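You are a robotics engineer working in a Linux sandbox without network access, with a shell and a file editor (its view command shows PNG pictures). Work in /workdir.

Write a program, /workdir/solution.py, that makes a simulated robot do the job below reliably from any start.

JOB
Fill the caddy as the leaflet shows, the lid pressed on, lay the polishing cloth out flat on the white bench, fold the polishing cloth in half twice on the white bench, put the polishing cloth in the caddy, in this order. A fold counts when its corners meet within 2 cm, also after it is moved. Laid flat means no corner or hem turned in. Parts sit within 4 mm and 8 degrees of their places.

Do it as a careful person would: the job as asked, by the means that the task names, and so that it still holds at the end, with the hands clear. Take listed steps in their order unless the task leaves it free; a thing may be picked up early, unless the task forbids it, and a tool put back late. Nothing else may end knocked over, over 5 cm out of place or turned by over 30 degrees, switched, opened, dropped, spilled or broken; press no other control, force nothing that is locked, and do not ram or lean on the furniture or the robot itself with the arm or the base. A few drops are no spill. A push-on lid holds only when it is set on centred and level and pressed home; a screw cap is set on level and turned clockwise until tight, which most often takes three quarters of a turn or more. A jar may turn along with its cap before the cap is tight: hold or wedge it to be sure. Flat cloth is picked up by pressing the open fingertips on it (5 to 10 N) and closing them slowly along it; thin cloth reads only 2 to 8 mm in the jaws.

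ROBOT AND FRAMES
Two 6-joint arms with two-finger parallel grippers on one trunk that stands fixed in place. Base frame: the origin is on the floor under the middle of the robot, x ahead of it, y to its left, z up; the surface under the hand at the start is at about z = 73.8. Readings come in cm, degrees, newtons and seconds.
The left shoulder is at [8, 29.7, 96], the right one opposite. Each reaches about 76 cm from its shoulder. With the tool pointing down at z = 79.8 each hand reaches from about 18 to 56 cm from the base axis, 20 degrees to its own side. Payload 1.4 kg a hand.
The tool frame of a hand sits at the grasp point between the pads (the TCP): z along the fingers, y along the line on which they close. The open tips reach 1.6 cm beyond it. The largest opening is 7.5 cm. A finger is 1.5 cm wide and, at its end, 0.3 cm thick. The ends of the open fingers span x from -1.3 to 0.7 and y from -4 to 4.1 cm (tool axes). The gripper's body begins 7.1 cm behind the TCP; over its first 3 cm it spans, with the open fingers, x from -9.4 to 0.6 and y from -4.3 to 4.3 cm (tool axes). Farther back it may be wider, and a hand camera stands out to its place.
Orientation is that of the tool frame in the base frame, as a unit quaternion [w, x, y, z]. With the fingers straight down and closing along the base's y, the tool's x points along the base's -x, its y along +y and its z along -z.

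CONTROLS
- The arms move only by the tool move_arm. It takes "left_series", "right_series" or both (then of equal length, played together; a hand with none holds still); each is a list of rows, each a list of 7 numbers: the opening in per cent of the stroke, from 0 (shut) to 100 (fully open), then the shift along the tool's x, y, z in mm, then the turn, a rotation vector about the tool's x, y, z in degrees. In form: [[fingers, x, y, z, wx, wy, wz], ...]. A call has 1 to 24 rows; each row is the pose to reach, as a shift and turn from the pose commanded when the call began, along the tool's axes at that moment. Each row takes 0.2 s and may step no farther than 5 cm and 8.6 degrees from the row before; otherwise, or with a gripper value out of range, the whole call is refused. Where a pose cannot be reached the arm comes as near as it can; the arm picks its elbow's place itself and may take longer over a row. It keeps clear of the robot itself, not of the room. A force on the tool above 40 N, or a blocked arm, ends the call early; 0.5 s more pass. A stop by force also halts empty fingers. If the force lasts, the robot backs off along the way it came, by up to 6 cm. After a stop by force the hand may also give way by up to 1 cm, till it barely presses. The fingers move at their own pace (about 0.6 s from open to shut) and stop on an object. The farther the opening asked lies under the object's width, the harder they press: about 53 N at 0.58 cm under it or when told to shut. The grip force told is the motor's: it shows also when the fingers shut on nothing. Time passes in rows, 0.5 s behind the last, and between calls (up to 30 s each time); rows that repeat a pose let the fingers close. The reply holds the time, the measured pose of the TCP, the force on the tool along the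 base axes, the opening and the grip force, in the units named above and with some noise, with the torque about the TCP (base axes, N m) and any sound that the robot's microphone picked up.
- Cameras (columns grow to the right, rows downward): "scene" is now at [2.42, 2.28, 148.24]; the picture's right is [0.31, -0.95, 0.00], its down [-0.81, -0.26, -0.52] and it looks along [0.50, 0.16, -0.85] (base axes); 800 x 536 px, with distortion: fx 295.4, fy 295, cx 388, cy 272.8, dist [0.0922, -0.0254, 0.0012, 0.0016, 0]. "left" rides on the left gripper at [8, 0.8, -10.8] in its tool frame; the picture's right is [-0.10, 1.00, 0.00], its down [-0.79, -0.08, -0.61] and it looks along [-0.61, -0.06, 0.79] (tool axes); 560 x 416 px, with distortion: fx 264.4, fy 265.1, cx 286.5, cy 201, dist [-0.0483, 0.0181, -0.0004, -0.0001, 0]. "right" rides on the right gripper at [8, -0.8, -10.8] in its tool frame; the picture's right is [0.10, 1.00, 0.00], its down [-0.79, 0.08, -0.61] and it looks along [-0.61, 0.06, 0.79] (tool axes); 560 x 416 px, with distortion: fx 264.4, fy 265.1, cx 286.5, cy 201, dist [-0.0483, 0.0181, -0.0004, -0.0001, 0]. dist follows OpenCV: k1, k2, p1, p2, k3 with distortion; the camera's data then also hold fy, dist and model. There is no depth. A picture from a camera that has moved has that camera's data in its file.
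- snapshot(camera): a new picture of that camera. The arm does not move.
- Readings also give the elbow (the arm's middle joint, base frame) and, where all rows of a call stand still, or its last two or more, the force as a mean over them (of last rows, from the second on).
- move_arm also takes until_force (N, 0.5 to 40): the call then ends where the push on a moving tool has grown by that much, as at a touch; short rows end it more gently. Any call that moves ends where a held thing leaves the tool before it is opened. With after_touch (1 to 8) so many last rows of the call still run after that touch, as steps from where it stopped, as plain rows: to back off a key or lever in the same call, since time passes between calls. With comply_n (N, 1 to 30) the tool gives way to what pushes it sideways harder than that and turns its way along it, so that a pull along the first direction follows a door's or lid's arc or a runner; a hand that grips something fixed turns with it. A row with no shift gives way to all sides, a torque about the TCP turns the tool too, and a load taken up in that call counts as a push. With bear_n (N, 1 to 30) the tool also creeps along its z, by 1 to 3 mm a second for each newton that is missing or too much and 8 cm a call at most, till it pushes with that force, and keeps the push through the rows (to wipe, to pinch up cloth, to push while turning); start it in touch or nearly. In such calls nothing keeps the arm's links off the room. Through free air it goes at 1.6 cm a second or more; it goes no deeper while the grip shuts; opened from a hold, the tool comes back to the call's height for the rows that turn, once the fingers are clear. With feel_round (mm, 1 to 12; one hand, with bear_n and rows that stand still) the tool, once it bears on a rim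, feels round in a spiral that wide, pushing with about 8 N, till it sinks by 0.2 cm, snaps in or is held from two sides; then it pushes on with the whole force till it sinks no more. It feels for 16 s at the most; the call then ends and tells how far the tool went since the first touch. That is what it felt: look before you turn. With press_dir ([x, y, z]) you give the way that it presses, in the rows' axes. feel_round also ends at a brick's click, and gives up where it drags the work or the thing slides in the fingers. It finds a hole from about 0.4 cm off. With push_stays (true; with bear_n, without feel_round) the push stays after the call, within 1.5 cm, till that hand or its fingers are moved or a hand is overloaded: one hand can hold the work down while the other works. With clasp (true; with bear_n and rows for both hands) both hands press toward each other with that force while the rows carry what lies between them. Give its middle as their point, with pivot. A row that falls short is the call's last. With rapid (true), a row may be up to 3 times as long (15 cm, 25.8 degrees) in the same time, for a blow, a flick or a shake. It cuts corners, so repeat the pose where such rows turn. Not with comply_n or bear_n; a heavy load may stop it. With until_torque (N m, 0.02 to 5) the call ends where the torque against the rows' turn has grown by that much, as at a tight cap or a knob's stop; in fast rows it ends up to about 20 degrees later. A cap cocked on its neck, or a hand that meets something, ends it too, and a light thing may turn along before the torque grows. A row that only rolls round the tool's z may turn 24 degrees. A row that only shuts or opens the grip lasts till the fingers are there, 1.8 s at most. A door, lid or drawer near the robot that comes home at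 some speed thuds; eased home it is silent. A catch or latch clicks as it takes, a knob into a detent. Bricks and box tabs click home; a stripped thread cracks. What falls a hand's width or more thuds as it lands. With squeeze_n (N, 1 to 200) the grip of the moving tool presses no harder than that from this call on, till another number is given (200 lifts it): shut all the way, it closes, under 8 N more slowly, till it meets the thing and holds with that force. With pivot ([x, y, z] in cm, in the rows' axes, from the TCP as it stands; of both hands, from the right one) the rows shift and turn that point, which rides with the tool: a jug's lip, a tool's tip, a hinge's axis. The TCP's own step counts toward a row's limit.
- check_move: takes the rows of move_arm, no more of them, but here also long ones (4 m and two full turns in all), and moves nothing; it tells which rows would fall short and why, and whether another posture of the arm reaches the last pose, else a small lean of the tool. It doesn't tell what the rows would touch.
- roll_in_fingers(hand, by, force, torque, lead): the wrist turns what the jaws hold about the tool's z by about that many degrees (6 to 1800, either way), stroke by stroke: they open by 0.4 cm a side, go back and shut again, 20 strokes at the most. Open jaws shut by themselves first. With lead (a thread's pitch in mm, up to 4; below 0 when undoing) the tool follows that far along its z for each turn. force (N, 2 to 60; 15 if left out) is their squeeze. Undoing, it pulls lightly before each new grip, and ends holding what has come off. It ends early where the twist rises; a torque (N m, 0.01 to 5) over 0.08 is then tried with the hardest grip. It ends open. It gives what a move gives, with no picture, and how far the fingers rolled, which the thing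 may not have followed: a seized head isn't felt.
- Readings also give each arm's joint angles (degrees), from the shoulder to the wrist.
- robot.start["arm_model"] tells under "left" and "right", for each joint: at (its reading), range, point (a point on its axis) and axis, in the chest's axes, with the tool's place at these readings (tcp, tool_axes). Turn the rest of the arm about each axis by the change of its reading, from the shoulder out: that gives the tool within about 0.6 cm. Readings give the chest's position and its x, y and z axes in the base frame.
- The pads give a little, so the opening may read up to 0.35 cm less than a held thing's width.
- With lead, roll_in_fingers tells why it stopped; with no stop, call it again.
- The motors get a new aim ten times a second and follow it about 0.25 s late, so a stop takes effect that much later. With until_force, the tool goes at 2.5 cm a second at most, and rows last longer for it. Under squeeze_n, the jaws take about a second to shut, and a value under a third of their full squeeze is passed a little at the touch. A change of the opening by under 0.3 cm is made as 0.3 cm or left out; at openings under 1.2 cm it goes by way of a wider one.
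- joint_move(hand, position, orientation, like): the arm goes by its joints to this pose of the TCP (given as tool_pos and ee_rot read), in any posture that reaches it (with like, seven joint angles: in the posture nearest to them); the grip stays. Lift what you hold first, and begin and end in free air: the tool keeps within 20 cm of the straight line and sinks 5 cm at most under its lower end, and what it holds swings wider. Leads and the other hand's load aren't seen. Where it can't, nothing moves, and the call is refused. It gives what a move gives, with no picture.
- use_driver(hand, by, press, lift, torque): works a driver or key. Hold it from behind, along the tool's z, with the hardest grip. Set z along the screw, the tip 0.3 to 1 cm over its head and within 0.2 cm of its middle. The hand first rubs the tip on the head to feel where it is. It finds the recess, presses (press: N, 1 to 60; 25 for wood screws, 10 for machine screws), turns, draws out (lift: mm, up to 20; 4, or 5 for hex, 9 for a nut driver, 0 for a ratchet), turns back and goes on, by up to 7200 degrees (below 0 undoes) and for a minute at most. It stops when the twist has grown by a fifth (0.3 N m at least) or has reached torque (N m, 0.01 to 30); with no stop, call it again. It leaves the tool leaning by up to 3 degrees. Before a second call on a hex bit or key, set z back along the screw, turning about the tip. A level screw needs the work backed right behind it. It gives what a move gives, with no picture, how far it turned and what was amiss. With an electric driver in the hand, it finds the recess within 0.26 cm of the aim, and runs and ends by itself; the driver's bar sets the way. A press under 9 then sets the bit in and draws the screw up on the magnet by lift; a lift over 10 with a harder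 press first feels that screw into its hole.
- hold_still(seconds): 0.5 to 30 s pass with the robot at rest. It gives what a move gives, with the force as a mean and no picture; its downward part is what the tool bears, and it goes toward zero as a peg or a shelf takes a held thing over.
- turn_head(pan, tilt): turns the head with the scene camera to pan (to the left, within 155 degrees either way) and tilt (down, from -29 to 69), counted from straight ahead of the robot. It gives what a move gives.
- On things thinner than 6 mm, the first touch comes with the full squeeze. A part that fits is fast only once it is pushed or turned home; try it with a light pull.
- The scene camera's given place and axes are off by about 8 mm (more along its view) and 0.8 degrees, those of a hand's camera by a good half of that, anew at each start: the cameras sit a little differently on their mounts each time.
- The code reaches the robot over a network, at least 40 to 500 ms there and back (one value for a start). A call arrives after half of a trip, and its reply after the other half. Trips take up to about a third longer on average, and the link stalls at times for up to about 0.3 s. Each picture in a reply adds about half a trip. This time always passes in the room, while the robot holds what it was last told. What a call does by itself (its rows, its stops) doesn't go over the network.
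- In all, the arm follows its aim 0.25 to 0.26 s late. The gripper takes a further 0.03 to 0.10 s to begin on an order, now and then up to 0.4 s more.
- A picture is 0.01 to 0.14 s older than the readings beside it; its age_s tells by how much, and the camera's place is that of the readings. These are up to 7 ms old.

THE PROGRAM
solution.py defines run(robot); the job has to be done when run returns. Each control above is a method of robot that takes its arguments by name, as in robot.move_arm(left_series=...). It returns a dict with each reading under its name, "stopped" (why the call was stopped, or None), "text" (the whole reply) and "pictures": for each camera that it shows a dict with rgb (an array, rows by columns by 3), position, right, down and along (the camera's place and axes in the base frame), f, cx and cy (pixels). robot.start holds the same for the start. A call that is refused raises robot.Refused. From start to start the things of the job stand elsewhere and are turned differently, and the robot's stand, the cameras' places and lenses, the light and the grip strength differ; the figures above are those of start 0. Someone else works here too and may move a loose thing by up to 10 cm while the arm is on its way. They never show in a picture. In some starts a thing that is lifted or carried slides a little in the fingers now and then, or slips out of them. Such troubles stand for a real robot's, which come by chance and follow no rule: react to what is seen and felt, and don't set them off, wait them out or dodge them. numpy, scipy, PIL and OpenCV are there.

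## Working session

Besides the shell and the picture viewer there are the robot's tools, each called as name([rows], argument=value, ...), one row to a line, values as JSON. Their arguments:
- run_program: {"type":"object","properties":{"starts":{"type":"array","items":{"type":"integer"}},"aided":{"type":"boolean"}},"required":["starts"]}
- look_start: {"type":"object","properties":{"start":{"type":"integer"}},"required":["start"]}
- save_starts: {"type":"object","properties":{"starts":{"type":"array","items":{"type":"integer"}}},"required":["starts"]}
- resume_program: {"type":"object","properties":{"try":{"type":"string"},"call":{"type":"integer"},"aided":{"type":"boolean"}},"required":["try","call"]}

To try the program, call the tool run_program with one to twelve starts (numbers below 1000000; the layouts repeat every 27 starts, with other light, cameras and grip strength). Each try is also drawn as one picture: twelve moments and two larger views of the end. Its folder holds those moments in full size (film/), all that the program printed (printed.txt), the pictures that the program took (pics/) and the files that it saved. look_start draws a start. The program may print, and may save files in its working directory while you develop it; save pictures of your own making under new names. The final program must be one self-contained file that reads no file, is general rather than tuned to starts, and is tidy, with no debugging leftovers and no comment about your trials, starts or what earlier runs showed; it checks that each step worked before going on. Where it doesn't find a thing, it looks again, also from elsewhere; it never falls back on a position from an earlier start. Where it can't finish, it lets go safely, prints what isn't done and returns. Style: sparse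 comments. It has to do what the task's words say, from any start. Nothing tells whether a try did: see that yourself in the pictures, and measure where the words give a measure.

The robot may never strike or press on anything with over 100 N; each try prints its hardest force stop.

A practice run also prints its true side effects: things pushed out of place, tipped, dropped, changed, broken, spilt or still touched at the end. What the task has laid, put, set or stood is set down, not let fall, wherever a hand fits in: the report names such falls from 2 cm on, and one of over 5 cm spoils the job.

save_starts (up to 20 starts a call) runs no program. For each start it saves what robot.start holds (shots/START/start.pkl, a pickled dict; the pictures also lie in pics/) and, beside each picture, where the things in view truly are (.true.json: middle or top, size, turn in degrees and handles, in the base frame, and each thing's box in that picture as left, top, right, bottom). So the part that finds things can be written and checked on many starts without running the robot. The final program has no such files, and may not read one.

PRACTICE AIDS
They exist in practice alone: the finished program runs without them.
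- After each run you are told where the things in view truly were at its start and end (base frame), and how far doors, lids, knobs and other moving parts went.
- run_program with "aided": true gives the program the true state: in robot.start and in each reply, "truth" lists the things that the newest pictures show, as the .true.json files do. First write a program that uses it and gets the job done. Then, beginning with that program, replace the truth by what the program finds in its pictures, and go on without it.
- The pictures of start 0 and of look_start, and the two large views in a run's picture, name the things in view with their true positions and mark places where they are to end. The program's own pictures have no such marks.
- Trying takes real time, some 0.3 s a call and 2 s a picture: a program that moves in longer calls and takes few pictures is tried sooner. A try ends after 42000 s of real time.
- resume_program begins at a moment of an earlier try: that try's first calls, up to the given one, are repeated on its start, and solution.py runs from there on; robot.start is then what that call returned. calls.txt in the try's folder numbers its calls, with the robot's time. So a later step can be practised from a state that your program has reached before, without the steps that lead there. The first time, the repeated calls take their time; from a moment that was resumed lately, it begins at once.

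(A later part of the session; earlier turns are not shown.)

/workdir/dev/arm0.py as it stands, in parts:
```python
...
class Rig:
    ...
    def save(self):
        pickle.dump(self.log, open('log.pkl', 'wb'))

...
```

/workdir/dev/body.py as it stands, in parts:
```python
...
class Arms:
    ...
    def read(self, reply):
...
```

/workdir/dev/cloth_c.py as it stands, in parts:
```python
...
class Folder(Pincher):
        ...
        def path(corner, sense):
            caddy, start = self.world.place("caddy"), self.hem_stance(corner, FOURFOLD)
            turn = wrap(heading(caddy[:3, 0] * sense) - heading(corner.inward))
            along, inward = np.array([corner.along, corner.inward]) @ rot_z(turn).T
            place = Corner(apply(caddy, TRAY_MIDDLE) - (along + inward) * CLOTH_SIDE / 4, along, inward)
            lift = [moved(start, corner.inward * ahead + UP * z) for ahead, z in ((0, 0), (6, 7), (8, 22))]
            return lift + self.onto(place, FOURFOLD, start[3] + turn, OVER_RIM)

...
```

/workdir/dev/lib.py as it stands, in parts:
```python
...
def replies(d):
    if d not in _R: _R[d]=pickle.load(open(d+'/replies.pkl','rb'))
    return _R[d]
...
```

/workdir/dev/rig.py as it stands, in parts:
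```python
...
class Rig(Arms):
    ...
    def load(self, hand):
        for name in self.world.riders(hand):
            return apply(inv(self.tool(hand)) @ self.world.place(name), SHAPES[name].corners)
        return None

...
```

run_program(starts=[183,148,198,182,244,259,252,230,305,218], aided=true)

```text
start 183: the program crashed; ended at 187 s after 113 calls; force stops 0; side effects: none; picture: runs/145_start183/film.png
truly, at the start (base frame, cm): caddy middle [48.9, -29.8, 75.4], turned 85.0 degrees; beeswax tin middle [57.4, 13.4, 76.1], turned -168.0 degrees; round wax brush middle [56.5, -3.1, 79.4], turned -52.0 degrees; small oil flask middle [39.2, 1.6, 78.0], turned 110.0 degrees; cork block middle [48.6, -1.1, 76.3], turned -41.0 degrees; tin lid middle [36.3, 15.2, 74.4], turned 3.0 degrees; polishing cloth middle [41.7, 32.4, 76.2], its own corners [[44.0, 28.5, 74.0], [51.4, 32.6, 75.7], [41.0, 37.0, 75.3], [31.4, 27.8, 74.0]], 19% lying open; white bench top [59.1, 3.0, 73.9], turned -87.0 degrees; caddy top [52.8, -30.2, 74.5], turned 85.0 degrees; brush stand middle [52.9, -10.3, 75.1], turned -87.0 degrees
truly, at the end (base frame, cm): caddy middle [48.9, -29.8, 75.4], turned 85.0 degrees; beeswax tin middle [37.4, -35.9, 76.7], turned 146.0 degrees; round wax brush middle [44.3, -32.0, 77.3], turned -112.0 degrees; small oil flask middle [39.2, 1.6, 78.0], turned 110.0 degrees; cork block middle [48.6, -1.1, 76.3], turned -41.0 degrees; tin lid middle [37.4, -35.9, 78.6], turned -62.0 degrees; polishing cloth middle [41.7, 32.4, 76.2], its own corners [[44.0, 28.5, 74.0], [51.4, 32.6, 75.7], [41.0, 37.0, 75.3], [31.4, 27.8, 74.0]], 19% lying open; white bench top [59.1, 3.0, 73.9], turned -87.0 degrees; caddy top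 [52.8, -30.2, 74.5], turned 85.0 degrees
tin@38 lid@67 LEAN seen 0.00 true tilt 107 brush@111 flask@111 cork@111 MEET [12.6 11.3] all 20.6 xy 20.6 real 211s
Traceback (most recent call last):
  File "solution.py", line 3429, in run
    raise RuntimeError("partial practice build")
RuntimeError: partial practice build

start 148: the program crashed; ended at 253 s after 204 calls; force stops 0; side effects: none; picture: runs/145_start148/film.png
truly, at the start (base frame, cm): caddy middle [46.6, -20.2, 74.8], turned -76.0 degrees; beeswax tin middle [49.7, 26.5, 75.5], turned -121.0 degrees; round wax brush middle [31.2, -4.3, 78.8], turned 30.0 degrees; small oil flask middle [47.0, 7.0, 77.5], turned -4.0 degrees; cork block middle [35.0, 3.6, 75.7], turned 107.0 degrees; tin lid middle [38.8, 22.8, 73.9], turned -49.0 degrees; polishing cloth middle [34.1, 40.9, 75.3], its own corners [[38.1, 38.1, 73.4], [41.9, 45.0, 75.5], [31.1, 41.5, 78.7], [23.0, 36.2, 73.4]], 21% lying open; white bench top [56.2, 13.3, 73.4], turned -80.0 degrees; caddy top [42.7, -21.1, 73.9], turned -76.0 degrees; brush stand middle [51.7, -0.7, 74.5], turned -80.0 degrees
truly, at the end (base frame, cm): caddy middle [46.4, -20.1, 74.8], turned -76.0 degrees; beeswax tin middle [55.0, -10.5, 76.1], turned 163.0 degrees; round wax brush middle [56.5, -15.4, 79.4], turned -9.0 degrees; small oil flask middle [47.0, 7.0, 77.5], turned -4.0 degrees; cork block middle [35.0, 3.6, 75.7], turned 107.0 degrees; tin lid middle [55.0, -10.5, 78.0], turned -83.0 degrees; polishing cloth middle [34.1, 40.9, 75.3], its own corners [[38.1, 38.1, 73.4], [41.9, 45.0, 75.5], [31.1, 41.5, 78.7], [23.0, 36.2, 73.4]], 21% lying open; white bench top [56.2, 13.3, 73.4], turned -80.0 degrees; caddy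 top [42.6, -21.1, 73.9], turned -76.0 degrees
21:the tin wasn't where it had been seen tin@120 lid@150 LEAN seen 0.49 true tilt 7 LEAN seen 0.01 true tilt 0 brush@202 flask@202 cork@202 MEET [ 8.2 11. ] all 21.0 xy 20.8 real 282s
Traceback (most recent call last):
  File "solution.py", line 3429, in run
    raise RuntimeError("partial practice build")
RuntimeError: partial practice build

start 198: the program crashed; ended at 245 s after 144 calls; force stops 0; side effects: none; picture: runs/145_start198/film.png
truly, at the start (base frame, cm): caddy middle [50.2, -45.2, 74.9], turned -102.0 degrees; beeswax tin middle [47.3, -7.4, 75.6], turned 157.0 degrees; round wax brush middle [47.3, -15.4, 78.9], turned -65.0 degrees; small oil flask middle [56.3, -12.9, 77.5], turned -119.0 degrees; cork block middle [34.8, -8.0, 75.8], turned -176.0 degrees; tin lid middle [68.1, -8.0, 73.9], turned -56.0 degrees; polishing cloth middle [46.3, 16.8, 75.4], its own corners [[48.3, 12.4, 73.5], [53.8, 18.0, 74.3], [46.2, 22.1, 75.0], [32.5, 16.7, 73.5]], 24% lying open; white bench top [63.6, -11.7, 73.4], turned -99.0 degrees; caddy top [46.2, -44.3, 74.0], turned -102.0 degrees; brush stand middle [54.8, -23.5, 74.6], turned -99.0 degrees
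truly, at the end (base frame, cm): caddy middle [50.3, -45.1, 74.9], turned -102.0 degrees; beeswax tin middle [62.6, -40.4, 76.2], turned 85.0 degrees; round wax brush middle [61.3, -45.5, 79.5], turned -96.0 degrees; small oil flask middle [56.3, -12.9, 77.5], turned -119.0 degrees; cork block middle [34.8, -8.0, 75.8], turned -176.0 degrees; tin lid middle [62.6, -40.4, 78.1], turned -68.0 degrees; polishing cloth middle [46.3, 16.8, 75.4], its own corners [[48.3, 12.4, 73.5], [53.8, 18.0, 74.3], [46.2, 22.1, 75.0], [32.5, 16.7, 73.5]], 24% lying open; white bench top [63.6, -11.7, 73.4], turned -99.0 degrees; caddy top [46.4, -44.3, 74.0], turned -102.0 degrees
tin@48 lid@78 LEAN seen 0.55 true tilt 7 LEAN seen 0.07 true tilt 0 brush@142 flask@142 cork@142 MEET [ 7.9 14.8] all 21.4 xy 21.3 real 252s
Traceback (most recent call last):
  File "solution.py", line 3429, in run
    raise RuntimeError("partial practice build")
RuntimeError: partial practice build

start 182: the program crashed; ended at 243 s after 117 calls; force stops 0; side effects: none; picture: runs/145_start182/film.png
truly, at the start (base frame, cm): caddy middle [54.7, -29.8, 75.8], turned -99.0 degrees; beeswax tin middle [55.5, 11.2, 76.5], turned 168.0 degrees; round wax brush middle [65.0, -6.9, 79.8], turned -145.0 degrees; small oil flask middle [67.5, 3.7, 78.4], turned -41.0 degrees; cork block middle [44.9, -8.5, 76.7], turned 156.0 degrees; tin lid middle [49.4, 1.6, 74.8], turned 81.0 degrees; polishing cloth middle [46.5, 22.4, 76.4], its own corners [[51.8, 20.7, 74.3], [56.8, 24.5, 77.0], [46.6, 27.8, 77.2], [34.5, 20.6, 74.3]], 21% lying open; white bench top [63.6, 0.8, 74.3], turned -89.0 degrees; caddy top [50.8, -29.2, 74.8], turned -99.0 degrees; brush stand middle [56.9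, -12.3, 75.5], turned -89.0 degrees
truly, at the end (base frame, cm): caddy middle [54.8, -29.7, 75.8], turned -99.0 degrees; beeswax tin middle [66.5, -24.2, 77.1], turned 130.0 degrees; round wax brush middle [66.3, -29.4, 80.4], turned -163.0 degrees; small oil flask middle [67.5, 3.7, 78.4], turned -41.0 degrees; cork block middle [44.9, -8.5, 76.7], turned 156.0 degrees; tin lid middle [66.5, -24.2, 78.9], turned 43.0 degrees; polishing cloth middle [46.5, 22.4, 76.4], its own corners [[51.8, 20.7, 74.3], [56.8, 24.5, 77.0], [46.6, 27.8, 77.2], [34.5, 20.6, 74.3]], 21% lying open; white bench top [63.6, 0.8, 74.3], turned -89.0 degrees; caddy top [50.8, -29.1, 74.8], turned -99.0 degrees
Stopped, as the brush isn't in its place. Not packed: brush, flask, cork, cloth.
 place 108:no hand can bring the brush to its place 109:no hand can bring the brush to its place 110:no hand can bring the brush to its place 111:no hand can bring the brush to its place 112:no hand can bring the brush to its place 113:no hand can bring the brush to its place 114:no hand can bring the brush to its place 115:no hand can bring the brush to its place MEET [ 6.8 14.4] all 22.8 xy 22.6 real 282s
Traceback (most recent call last):
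  File "solution.py", line 3429, in run
    raise RuntimeError("partial practice build")
RuntimeError: partial practice build

start 244: the program crashed; ended at 195 s after 172 calls; force stops 0; side effects: none; picture: runs/145_start244/film.png
truly, at the start (base frame, cm): caddy middle [57.6, -25.3, 76.5], turned 84.0 degrees; beeswax tin middle [39.9, 17.4, 77.2], turned 6.0 degrees; round wax brush middle [66.3, 0.0, 80.5], turned 35.0 degrees; small oil flask middle [38.0, -6.7, 79.1], turned 163.0 degrees; cork block middle [42.2, 6.4, 77.4], turned 29.0 degrees; tin lid middle [54.7, 7.5, 75.5], turned -123.0 degrees; polishing cloth middle [43.7, 34.3, 77.4], its own corners [[47.2, 31.8, 75.1], [53.9, 35.9, 76.7], [45.5, 39.7, 76.9], [31.7, 33.5, 75.1]], 21% lying open; white bench top [63.7, 6.3, 75.0], turned -85.0 degrees; caddy top [61.6, -25.8, 75.6], turned 84.0 degrees; brush stand middle [63.5, -3.5, 76.2], turned -76.0 degrees
truly, at the end (base frame, cm): caddy middle [59.1, -25.3, 76.5], turned 84.0 degrees; beeswax tin middle [47.7, -31.4, 77.8], turned -50.0 degrees; round wax brush middle [48.3, -26.1, 81.1], turned 11.0 degrees; small oil flask middle [38.0, -6.7, 79.1], turned 163.0 degrees; cork block middle [42.2, 6.4, 77.4], turned 29.0 degrees; tin lid middle [47.7, -31.4, 79.7], turned -159.0 degrees; polishing cloth middle [43.7, 34.3, 77.4], its own corners [[47.2, 31.8, 75.1], [53.9, 35.9, 76.7], [45.5, 39.7, 76.9], [31.7, 33.5, 75.1]], 21% lying open; white bench top [63.7, 6.3, 75.0], turned -85.0 degrees; caddy top [63.1, -25.7, 75.6], turned 84.0 degrees
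tin@34 lid@59 LEAN seen 0.02 true tilt 0 brush@170 flask@170 cork@170 MEET [ 8.  15.2] all 22.4 xy 22.3 real 241s
Traceback (most recent call last):
  File "solution.py", line 3429, in run
    raise RuntimeError("partial practice build")
RuntimeError: partial practice build

start 259: the program crashed; ended at 198 s after 163 calls; force stops 0; side effects: none; picture: runs/145_start259/film.png
truly, at the start (base frame, cm): caddy middle [54.6, -19.7, 75.3], turned 94.0 degrees; beeswax tin middle [45.6, 10.5, 76.0], turned 47.0 degrees; round wax brush middle [62.2, 10.4, 79.3], turned 76.0 degrees; small oil flask middle [38.2, 17.0, 78.0], turned -49.0 degrees; cork block middle [54.8, 17.3, 76.2], turned 5.0 degrees; tin lid middle [36.6, 6.4, 74.4], turned 66.0 degrees; polishing cloth middle [34.1, 40.9, 76.3], its own corners [[36.5, 37.6, 73.9], [43.2, 41.5, 75.7], [31.9, 44.9, 78.3], [22.1, 39.5, 73.9]], 18% lying open; white bench top [57.1, 13.8, 73.8], turned -76.0 degrees; caddy top [58.6, -19.4, 74.4], turned 94.0 degrees; brush stand middle [53.6, -0.5, 75.0], turned -76.0 degrees; leaflet middle [74.6, 19.9, 87.1], turned -76.0 degrees
truly, at the end (base frame, cm): caddy middle [55.1, -20.3, 75.3], turned 94.0 degrees; beeswax tin middle [44.7, -28.2, 76.6], turned 1.0 degrees; round wax brush middle [44.5, -23.0, 79.9], turned 50.0 degrees; small oil flask middle [38.2, 17.0, 78.0], turned -49.0 degrees; cork block middle [54.8, 17.3, 76.2], turned 5.0 degrees; tin lid middle [44.7, -28.2, 78.5], turned 39.0 degrees; polishing cloth middle [34.1, 40.9, 76.3], its own corners [[36.5, 37.6, 73.9], [43.2, 41.5, 75.7], [31.9, 44.9, 78.3], [22.1, 39.5, 73.9]], 18% lying open; white bench top [57.1, 13.8, 73.8], turned -76.0 degrees;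 caddy top [59.1, -20.1, 74.4], turned 94.0 degrees
tin@36 lid@64 LEAN seen 0.07 true tilt 0 brush@161 flask@161 cork@161 MEET [ 8. 12.] all 21.3 xy 21.2 real 231s
Traceback (most recent call last):
  File "solution.py", line 3429, in run
    raise RuntimeError("partial practice build")
RuntimeError: partial practice build

start 252: the program crashed; ended at 192 s after 141 calls; force stops 0; side effects: none; picture: runs/145_start252/film.png
truly, at the start (base frame, cm): caddy middle [50.2, -45.2, 74.7], turned -102.0 degrees; beeswax tin middle [47.3, -7.4, 75.4], turned 157.0 degrees; round wax brush middle [47.3, -15.4, 78.7], turned -65.0 degrees; small oil flask middle [56.3, -12.9, 77.4], turned -119.0 degrees; cork block middle [34.8, -8.0, 75.6], turned -176.0 degrees; tin lid middle [68.1, -8.0, 73.8], turned -56.0 degrees; polishing cloth middle [46.3, 16.8, 75.2], its own corners [[48.3, 12.4, 73.3], [53.8, 18.0, 74.1], [46.2, 22.1, 74.9], [32.5, 16.7, 73.3]], 24% lying open; white bench top [63.6, -11.7, 73.2], turned -99.0 degrees; caddy top [46.2, -44.3, 73.8], turned -102.0 degrees; brush stand middle [54.8, -23.5, 74.4], turned -99.0 degrees
truly, at the end (base frame, cm): caddy middle [50.2, -45.1, 74.7], turned -102.0 degrees; beeswax tin middle [62.4, -40.3, 76.0], turned 85.0 degrees; round wax brush middle [61.2, -45.4, 79.3], turned -96.0 degrees; small oil flask middle [56.3, -12.9, 77.4], turned -119.0 degrees; cork block middle [34.8, -8.0, 75.6], turned -176.0 degrees; tin lid middle [62.4, -40.3, 77.9], turned -68.0 degrees; polishing cloth middle [46.3, 16.8, 75.2], its own corners [[48.3, 12.4, 73.3], [53.8, 18.0, 74.1], [46.2, 22.1, 74.9], [32.5, 16.7, 73.3]], 24% lying open; white bench top [63.6, -11.7, 73.2], turned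 -99.0 degrees; caddy top [46.3, -44.3, 73.8], turned -102.0 degrees
tin@47 lid@79 LEAN seen 0.54 true tilt 7 LEAN seen 0.02 true tilt 0 brush@139 flask@139 cork@139 MEET [ 7.9 14.8] all 21.4 xy 21.3 real 219s
Traceback (most recent call last):
  File "solution.py", line 3429, in run
    raise RuntimeError("partial practice build")
RuntimeError: partial practice build

start 230: the program crashed; ended at 162 s after 103 calls; force stops 0; side effects: none; picture: runs/145_start230/film.png
truly, at the start (base frame, cm): caddy middle [50.2, -36.1, 75.8], turned -97.0 degrees; beeswax tin middle [51.2, 0.6, 76.5], turned 15.0 degrees; round wax brush middle [64.7, -13.8, 79.8], turned -127.0 degrees; small oil flask middle [34.9, -18.2, 78.4], turned 148.0 degrees; cork block middle [42.6, -12.4, 76.7], turned 74.0 degrees; tin lid middle [37.1, 2.1, 74.8], turned -96.0 degrees; polishing cloth middle [47.1, 21.7, 76.6], its own corners [[51.0, 19.1, 74.3], [58.5, 24.7, 76.9], [47.0, 27.3, 74.3], [37.0, 15.6, 74.3]], 21% lying open; white bench top [63.0, -1.7, 74.3], turned -94.0 degrees; caddy top [46.2, -35.6, 74.8], turned -97.0 degrees; brush stand middle [55.2, -14.1, 75.5], turned -94.0 degrees
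truly, at the end (base frame, cm): caddy middle [50.2, -36.1, 75.8], turned -97.0 degrees; beeswax tin middle [61.8, -30.2, 77.1], turned -23.0 degrees; round wax brush middle [61.1, -35.4, 80.4], turned -158.0 degrees; small oil flask middle [34.9, -18.2, 78.4], turned 148.0 degrees; cork block middle [42.6, -12.4, 76.7], turned 74.0 degrees; tin lid middle [61.8, -30.2, 78.9], turned -143.0 degrees; polishing cloth middle [47.1, 21.7, 76.6], its own corners [[51.0, 19.1, 74.3], [58.5, 24.7, 76.9], [47.0, 27.3, 74.3], [37.0, 15.6, 74.3]], 21% lying open; white bench top [63.0, -1.7, 74.3], turned -94.0 degrees; caddy top [46.2, -35.6, 74.8], turned -97.0 degrees
tin@44 lid@69 LEAN seen 0.04 true tilt 0 brush@101 flask@101 cork@101 MEET [14.4 12.1] all 23.5 xy 23.3 real 181s
Traceback (most recent call last):
  File "solution.py", line 3429, in run
    raise RuntimeError("partial practice build")
RuntimeError: partial practice build

start 305: the program crashed; ended at 183 s after 137 calls; force stops 0; side effects: none; picture: runs/145_start305/film.png
truly, at the start (base frame, cm): caddy middle [43.3, -35.8, 75.1], turned 95.0 degrees; beeswax tin middle [40.4, -9.2, 75.8], turned -154.0 degrees; round wax brush middle [62.6, -11.0, 79.1], turned -18.0 degrees; small oil flask middle [43.5, -20.6, 77.8], turned 171.0 degrees; cork block middle [62.1, 7.3, 76.0], turned 7.0 degrees; tin lid middle [54.2, 1.4, 74.2], turned 74.0 degrees; polishing cloth middle [45.7, 29.8, 75.7], its own corners [[49.3, 26.7, 73.7], [53.8, 34.4, 76.7], [46.0, 34.9, 74.8], [32.7, 26.7, 73.7]], 24% lying open; white bench top [60.1, -1.3, 73.6], turned -88.0 degrees; caddy top [47.2, -35.4, 74.2], turned 95.0 degrees; brush stand middle [53.6, -14.5, 74.8], turned -88.0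 degrees
truly, at the end (base frame, cm): caddy middle [44.9, -36.6, 75.1], turned 95.0 degrees; beeswax tin middle [34.8, -44.7, 76.4], turned 151.0 degrees; round wax brush middle [34.2, -39.6, 79.7], turned -86.0 degrees; small oil flask middle [43.5, -20.6, 77.8], turned 171.0 degrees; cork block middle [62.1, 7.3, 76.0], turned 7.0 degrees; tin lid middle [34.8, -44.7, 78.3], turned 8.0 degrees; polishing cloth middle [45.7, 29.8, 75.7], its own corners [[49.3, 26.7, 73.7], [53.8, 34.4, 76.7], [46.0, 34.9, 74.8], [32.7, 26.7, 73.7]], 24% lying open; white bench top [60.1, -1.3, 73.6], turned -88.0 degrees; caddy top [48.9, -36.2, 74.2], turned 95.0 degrees
tin@39 lid@65 LEAN seen 0.08 true tilt 0 brush@135 flask@135 cork@135 MEET [ 9.4 15.7] all 22.7 xy 22.5 real 222s
Traceback (most recent call last):
  File "solution.py", line 3429, in run
    raise RuntimeError("partial practice build")
RuntimeError: partial practice build

start 218: the program crashed; ended at 171 s after 127 calls; force stops 0; side effects: none; picture: runs/145_start218/film.png
truly, at the start (base frame, cm): caddy middle [26.8, -52.5, 75.8], turned 68.0 degrees; beeswax tin middle [38.2, -18.4, 76.5], turned -167.0 degrees; round wax brush middle [53.4, -19.3, 79.8], turned 17.0 degrees; small oil flask middle [28.1, -30.6, 78.4], turned 9.0 degrees; cork block middle [41.6, -31.0, 76.7], turned -120.0 degrees; tin lid middle [34.0, -8.0, 74.8], turned 152.0 degrees; polishing cloth middle [53.7, 6.4, 76.4], its own corners [[54.5, 0.0, 74.4], [61.5, 0.0, 75.7], [57.8, 9.8, 75.2], [43.5, 9.5, 74.4]], 19% lying open; white bench top [52.1, -30.3, 74.3], turned -122.0 degrees; caddy top [30.5, -54.0, 74.9], turned 68.0 degrees; brush stand middle [39.3, -37.7, 75.5], turned -122.0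 degrees; leaflet middle [64.8, -48.5, 87.5], turned -119.0 degrees
truly, at the end (base frame, cm): caddy middle [26.8, -52.6, 75.8], turned 68.0 degrees; beeswax tin middle [14.1, -55.2, 77.1], turned 109.0 degrees; round wax brush middle [16.1, -50.4, 80.4], turned -26.0 degrees; small oil flask middle [28.1, -30.6, 78.4], turned 9.0 degrees; cork block middle [41.6, -31.0, 76.7], turned -120.0 degrees; tin lid middle [14.1, -55.2, 79.0], turned 40.0 degrees; polishing cloth middle [53.7, 6.4, 76.4], its own corners [[54.5, 0.0, 74.4], [61.5, 0.0, 75.7], [57.8, 9.8, 75.2], [43.5, 9.5, 74.4]], 19% lying open; white bench top [52.1, -30.3, 74.3], turned -122.0 degrees; caddy top [30.5, -54.0, 74.9], turned 68.0 degrees; sawdust sack middle [-10.2, -81.7, 83.4]; black bag middle [-29.1, -73.3, 80.7]; base block middle [-45.7, -74.2, 89.5], turned -96.0 degrees; base block middle [-46.0, -74.3, 86.3], turned -95.0 degrees; base block middle [-46.4, -74.5, 83.1], turned -100.0 degrees; base block middle [-46.7, -74.6, 79.9], turned -93.0 degrees
tin@36 lid@73 LEAN seen 0.48 true tilt 6 LEAN seen 0.02 true tilt 0 brush@125 flask@125 cork@125 MEET [ 7.1 14.3] all 20.4 xy 20.4 real 202s
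Traceback (most recent call last):
  File "solution.py", line 3429, in run
    raise RuntimeError("partial practice build")
RuntimeError: partial practice build
```

```bash
cd /workdir; awk '$1>=84' runs/145_start183/log.txt | grep -v "follow\|route" | cut -c1-150 | head -70; grep -h "leans" runs/145_*/log.txt; grep "PLAN brush\|LEAN\|seated" runs/145_start182/log.txt | tail -14 | head -6;  grep -h "brush seated" runs/145_*/log.txt; python - <<'E'
from PIL import Image
import glob,os
fs=sorted(glob.glob('runs/145_start183/pics/*.png'),key=lambda f:int(os.path.basename(f).split('_')[0]))[-12:]
print([os.path.basename(f) for f in fs])
W=Image.new('RGB',(4*440,3*327))
for k,f in enumerate(fs):
    W.paste(Image.open(f).resize((440,327)),((k%4)*440,(k//4)*327))
W.save('v/d183.png')
E
```

```text
85 145s    obs right brush 0.62 err [-0.24 -0.63  0.31]
85 145s    obs right caddy 0.93 err [-0.42 -0.71  0.06]
85 145s   align brush in [ 1.12  0.77  2.74  2.   -2.79 -0.07]
87 148s    obs right brush 0.52 err [-0.08 -0.6   0.29]
87 148s    obs right caddy 0.89 err [-0.42 -0.71  0.05]
87 148s   align brush in [ 1.47  1.06  2.71  2.29 -2.89 -0.02]
90 151s    obs right brush 0.56 err [ 0.13 -0.5   0.35]
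90 151s    obs right caddy 0.90 err [-0.43 -0.7   0.06]
92 153s    obs right brush 0.63 err [-0.06 -0.47  0.22]
92 153s    obs right caddy 0.97 err [-0.43 -0.69  0.06]
92 153s   align brush [-0.2  -0.17 -0.15 -0.2   0.32 -0.09]
94 155s    obs right brush 0.66 err [ 0.02 -0.45  0.21]
94 155s    obs right caddy 0.92 err [-0.42 -0.69  0.06]
94 155s   align brush [-0.1  -0.06 -0.1   0.04  0.05 -0.08]
96 157s    obs right brush 0.63 err [-0.04 -0.48  0.3 ]
96 157s    obs right caddy 0.94 err [-0.42 -0.69  0.06]
96 157s   align brush [-0.12 -0.11 -0.11  0.06  0.03 -0.1 ]
98 159s    obs right brush 0.67 err [ 0.   -0.53  0.19]
98 159s    obs right caddy 0.92 err [-0.41 -0.68  0.06]
98 159s   align brush [ 0.02 -0.07 -0.09 -0.12  0.19 -0.13]
100 161s    obs right brush 0.53 err [ 0.16 -0.53  0.12]
100 161s    obs right caddy 0.89 err [-0.41 -0.68  0.06]
100 161s   align brush in [ 0.73  0.43  2.5   0.95 -1.43 -0.11]
102 164s    obs right brush 0.43 err [ 0.45 -0.55  0.12]
102 164s    obs right brush 0.53 err [-0.16 -0.56 -0.47]
102 164s    obs right caddy 0.95 err [-0.4  -0.69  0.06]
102 164s   align brush in [ 0.33  0.15  1.81 -0.94  1.55 -0.04]
109 180s    obs right caddy 0.88 err [-0.39 -0.7   0.06]
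109 180s    obs right brush 0.57 err [-6.93 -0.14  2.69]
109 180s   align brush seated [  -0.19    0.03   -0.04    5.85   -4.56 -119.87]
111 182s    obs right caddy 0.91 err [-0.4  -0.73  0.06]
111 182s    obs right brush 0.46 err [-6.75  0.6   2.76]
111 182s    obs right brush 0.44 err [-6.44  0.23  2.73]
111 182s    obs right brush 0.40 err [-6.8   0.12  2.73]
111 182s    obs right brush 0.47 err [-7.12  0.3   2.73]
111 182s    obs right brush 0.28 err [-7.23  0.66  2.73]
111 182s    obs right brush 0.37 err [-7.05  0.98  2.73]
111 182s    obs right brush 0.35 err [-6.69  1.09  2.73]
111 182s    obs right brush 0.24 err [-6.37  0.91  2.73]
111 182s    obs right brush 0.40 err [-6.26  0.55  2.73]
111 182s leans True [0.46 0.42 0.38 0.45 0.26 0.35 0.33 0.22 0.38]
111 182s    obs right brush 0.46 err [-6.75  0.6   2.76]
111 182s    obs right brush 0.40 err [-6.26  0.55  2.73]
111 182s    obs right brush 0.24 err [-6.37  0.91  2.73]
111 182s    obs right brush 0.35 err [-6.69  1.09  2.73]
111 182s    obs right brush 0.37 err [-7.05  0.98  2.73]
111 182s    obs right brush 0.28 err [-7.23  0.66  2.73]
111 182s    obs right brush 0.47 err [-7.12  0.3   2.73]
111 182s    obs right brush 0.40 err [-6.8   0.12  2.73]
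111 182s    obs right brush 0.44 err [-6.44  0.23  2.73]
111 182s    obs right brush 0.46 err [-6.75  0.6   2.76]
111 182s    obs right brush 0.46 err [-6.75  0.6   2.76]
111 182s LEAN seen 0.00 true tilt 107
111 182s STAGE brush
111 182s STAGE flask
111 182s STAGE cork
113 186s END MEET [12.6 11.3] all 20.6 xy 20.6
175 219s leans True [0.73 0.55 0.44 0.78 0.75 0.5  0.32 0.5  0.42]
202 249s leans True [0.73 0.72 0.57 0.73 0.63 0.56 0.32 0.57 0.47]
102 173s leans False [0.79 0.87 0.79 0.75 0.77 0.65 0.31 0.38 0.84]
111 182s leans True [0.46 0.42 0.38 0.45 0.26 0.35 0.33 0.22 0.38]
110 191s leans True [0.61 0.44 0.39 0.57 0.74 0.64 0.3  0.42 0.44]
142 238s leans True [0.7  0.61 0.31 0.51 0.69 0.59 0.3  0.36 0.43]
100 139s leans True [0.75 0.91 0.72 0.49 0.46 0.56 0.41 0.35 0.71]
125 167s leans True [0.88 0.69 0.52 0.35 0.79 0.72 0.7  0.59 0.65]
101 156s leans True [0.81 0.62 0.27 0.41 0.42 0.56 0.39 0.49 0.65]
170 191s leans True [0.85 0.42 0.44 0.5  0.51 0.42 0.53 0.52 0.5 ]
113 154s leans True [0.68 0.4  0.29 0.42 0.77 0.57 0.34 0.34 0.4 ]
139 187s leans True [0.83 0.4  0.41 0.48 0.62 0.58 0.38 0.32 0.73]
161 194s leans True [0.75 0.34 0.37 0.62 0.48 0.35 0.46 0.5  0.52]
135 178s leans True [0.8  0.3  0.37 0.63 0.63 0.67 0.42 0.36 0.35]
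74 126s PLAN brush -1.74 right 42 20 80 False
100 168s   align brush seated [-0.01  0.12  0.24 -2.61  1.2  79.98]
102 173s LEAN seen 0.47 true tilt 7
102 173s PLAN brush -1.14 right 34 100 0 False
106 185s PLAN brush -inf 0 64
107 185s PLAN brush -inf 0 64
173 217s   align brush seated [ 0.1   0.13  0.27 -3.07 -0.09 39.99]
200 247s   align brush seated [ 0.03  0.03  0.19  0.4  -0.86 -0.  ]
100 168s   align brush seated [-0.01  0.12  0.24 -2.61  1.2  79.98]
109 180s   align brush seated [  -0.19    0.03   -0.04    5.85   -4.56 -119.87]
108 188s   align brush seated [ 0.01  0.11  0.21 -2.53  1.63 69.99]
140 235s   align brush seated [ 0.01  0.01  0.21 -0.07  0.25 -0.  ]
98 136s   align brush seated [  -0.11    0.11   -0.12    1.     -7.05 -109.88]
123 165s   align brush seated [-0.01  0.    0.01  0.03  0.44  0.  ]
99 154s   align brush seated [ 0.09  0.02  0.09 -0.69 -0.31 70.  ]
87 116s   align brush seated [   0.     -0.18    0.49    3.11    4.23 -109.94]
168 188s   align brush seated [   0.     -0.02    0.1    -0.57   -0.07 -110.  ]
111 152s   align brush seated [ 0.04  0.09  0.19 -2.58  1.9  69.98]
137 184s   align brush seated [-0.04  0.    0.19  0.5   0.09 -0.  ]
132 157s   align brush seated [  -0.16   -0.09    0.56    4.71    1.58 -129.94]
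159 193s   align brush seated [   0.01   -0.02    0.01   -0.28   -0.26 -120.  ]
133 175s   align brush seated [   0.01   -0.03    0.01    0.79   -0.64 -160.  ]
['104_right.png', '107_right.png', '110_right.png', '112_right.png', '114_right.png', '117_right.png', '119_right.png', '121_right.png', '123_right.png', '132_right.png', '134_right.png', '137_scene.png']
```

View /workdir/v/d183.png

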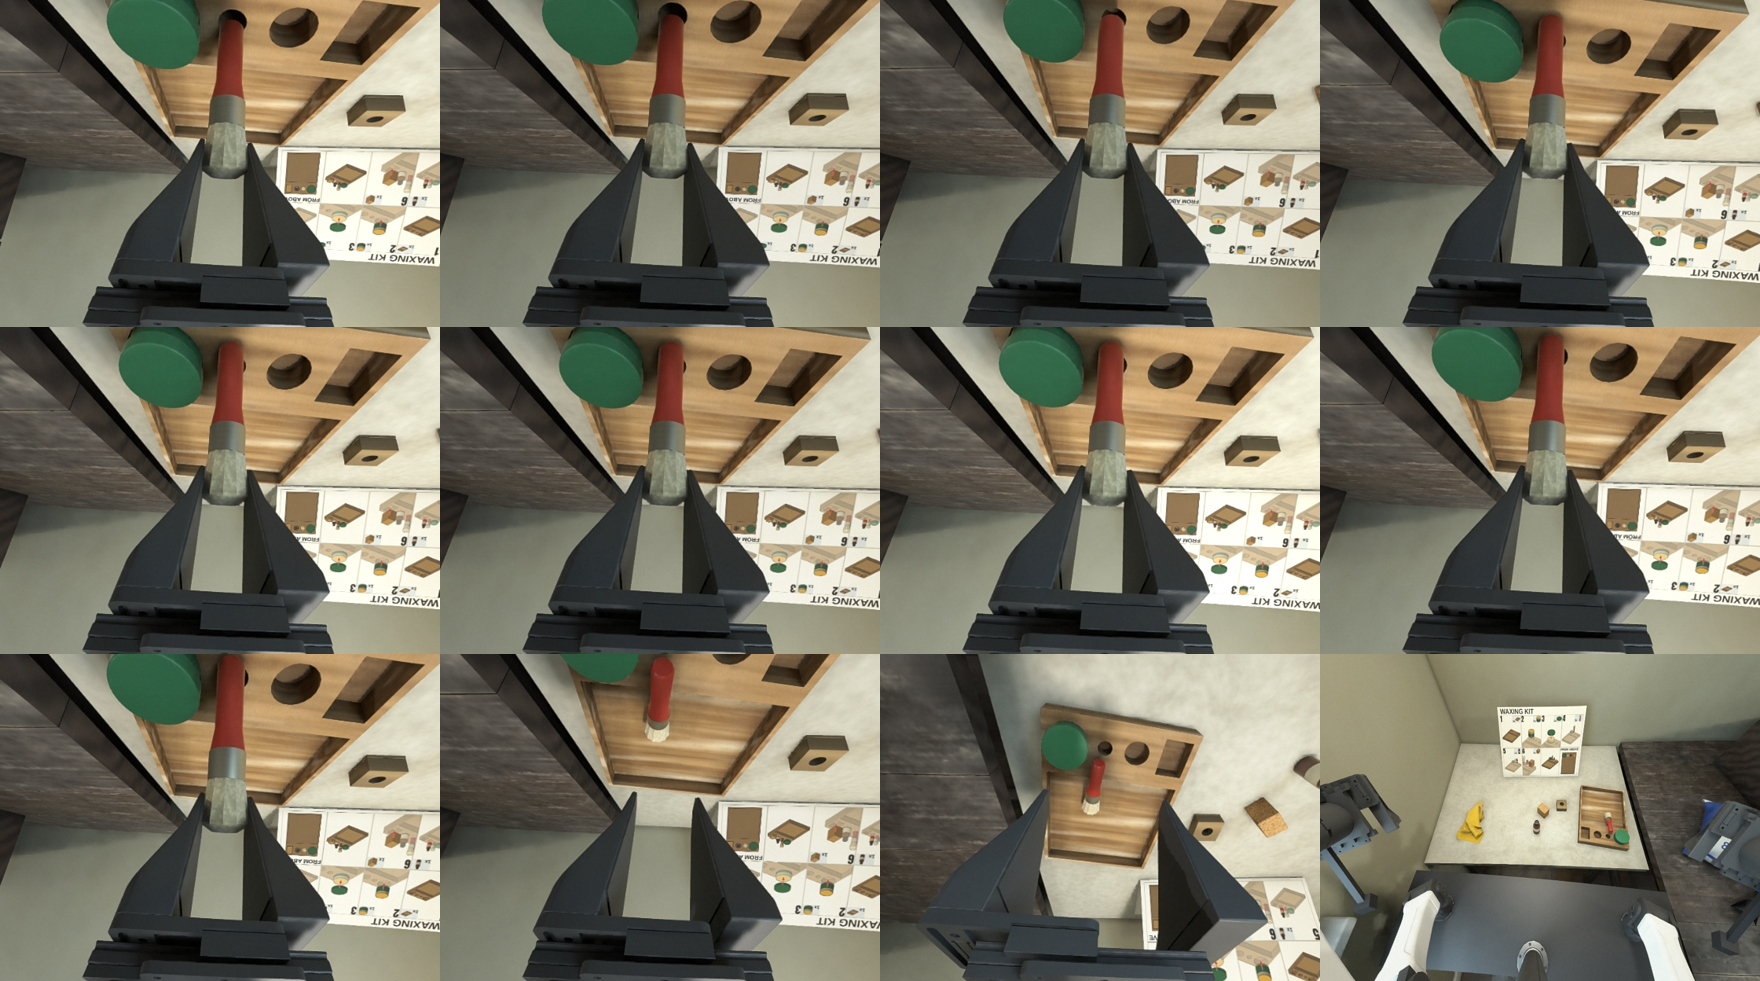

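```bash
cd /workdir; awk '$1>=102 && $1<=106' runs/145_start182/log.txt | grep -v "follow\|route\|None brush 0.*err" | cut -c1-150 | head -30; python - <<'E'
import pickle,re,glob,os,numpy as np
out=[]
for f in sorted(glob.glob('runs/1[2-4]*/replies.pkl')):
    d=os.path.dirname(f);log=open(d+'/log.txt').read()
    if 'brush seated' not in log: continue
    R=pickle.load(open(f,'rb'))
    for m in re.finditer(r'(\d+) \d+s +align brush seated',log):
        before=log[:m.start()];e=re.findall(r'(\d+) \d+s +align brush in \[(.*)\]',before)[-1];h=re.findall(r'PLAN brush \S+ (\w+)',before)[-1]
        i=int(e[0]);z=float(e[1].split()[2])
        while h+'_tool_pos' not in R[i][2]: i-=1
        zs=[r[h+'_tool_pos'][2] for _,_,r in R[i:int(m[1])] if h+'_tool_pos' in r and r[h+'_finger_gap']<3.2]
        out.append((round(z+min(zs[:4])-zs[0],2),round(zs[0]-min(zs[:2]),2),z,d))
print(len(out));[print(o) for o in sorted(out)[::-1][:8]]
E
```

```text
102 173s    obs None caddy 0.96 err [ 0.29 -0.13 -0.18]
102 173s leans False [0.79 0.87 0.79 0.75 0.77 0.65 0.31 0.38 0.84]
102 173s LEAN seen 0.47 true tilt 7
102 173s PLAN brush -1.14 right 34 100 0 False
104 180s    obs right brush 0.44 err [-0.52  0.39 -0.2 ]
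104 180s   track right brush 0.47 [ 64.08 -29.09  74.97] LYING
104 180s SLIP the brush wasn't where it had been seen
106 185s   track None caddy 0.84 [ 55.11 -29.78  74.12] False
106 185s    obs None caddy 0.95 err [ 0.28 -0.1  -0.17]
106 185s   track None brush 0.59 [ 64.58 -28.88  74.98] LYING
106 185s   track None flask 0.88 [67.62  3.73 74.13] False
106 185s    obs None flask 0.95 err [ 0.2   0.09 -0.12]
106 185s   track None cork 0.91 [44.95 -8.72 74.13] False
106 185s    obs None cork 0.93 err [ 0.09 -0.19 -0.2 ]
106 185s   track None stand 0.88 [ 57.06 -12.31  74.13] False
106 185s    obs None stand 0.91 err [ 0.17 -0.05 -0.17]
106 185s PLAN brush -inf 0 64
106 185s SLIP no hand can bring the brush to its place
122
(1.09, 0.35, 1.81, 'runs/145_start183')
(0.54, 1.05, 1.65, 'runs/138_start258')
(0.51, 1.02, 1.59, 'runs/135_start218')
(0.47, 1.19, 1.77, 'runs/129_start198')
(0.45, 1.28, 1.79, 'runs/129_start212')
(0.44, 1.22, 1.68, 'runs/138_start253')
(0.43, 1.04, 1.59, 'runs/127_start182')
(0.42, 1.14, 1.64, 'runs/129_start191')
```

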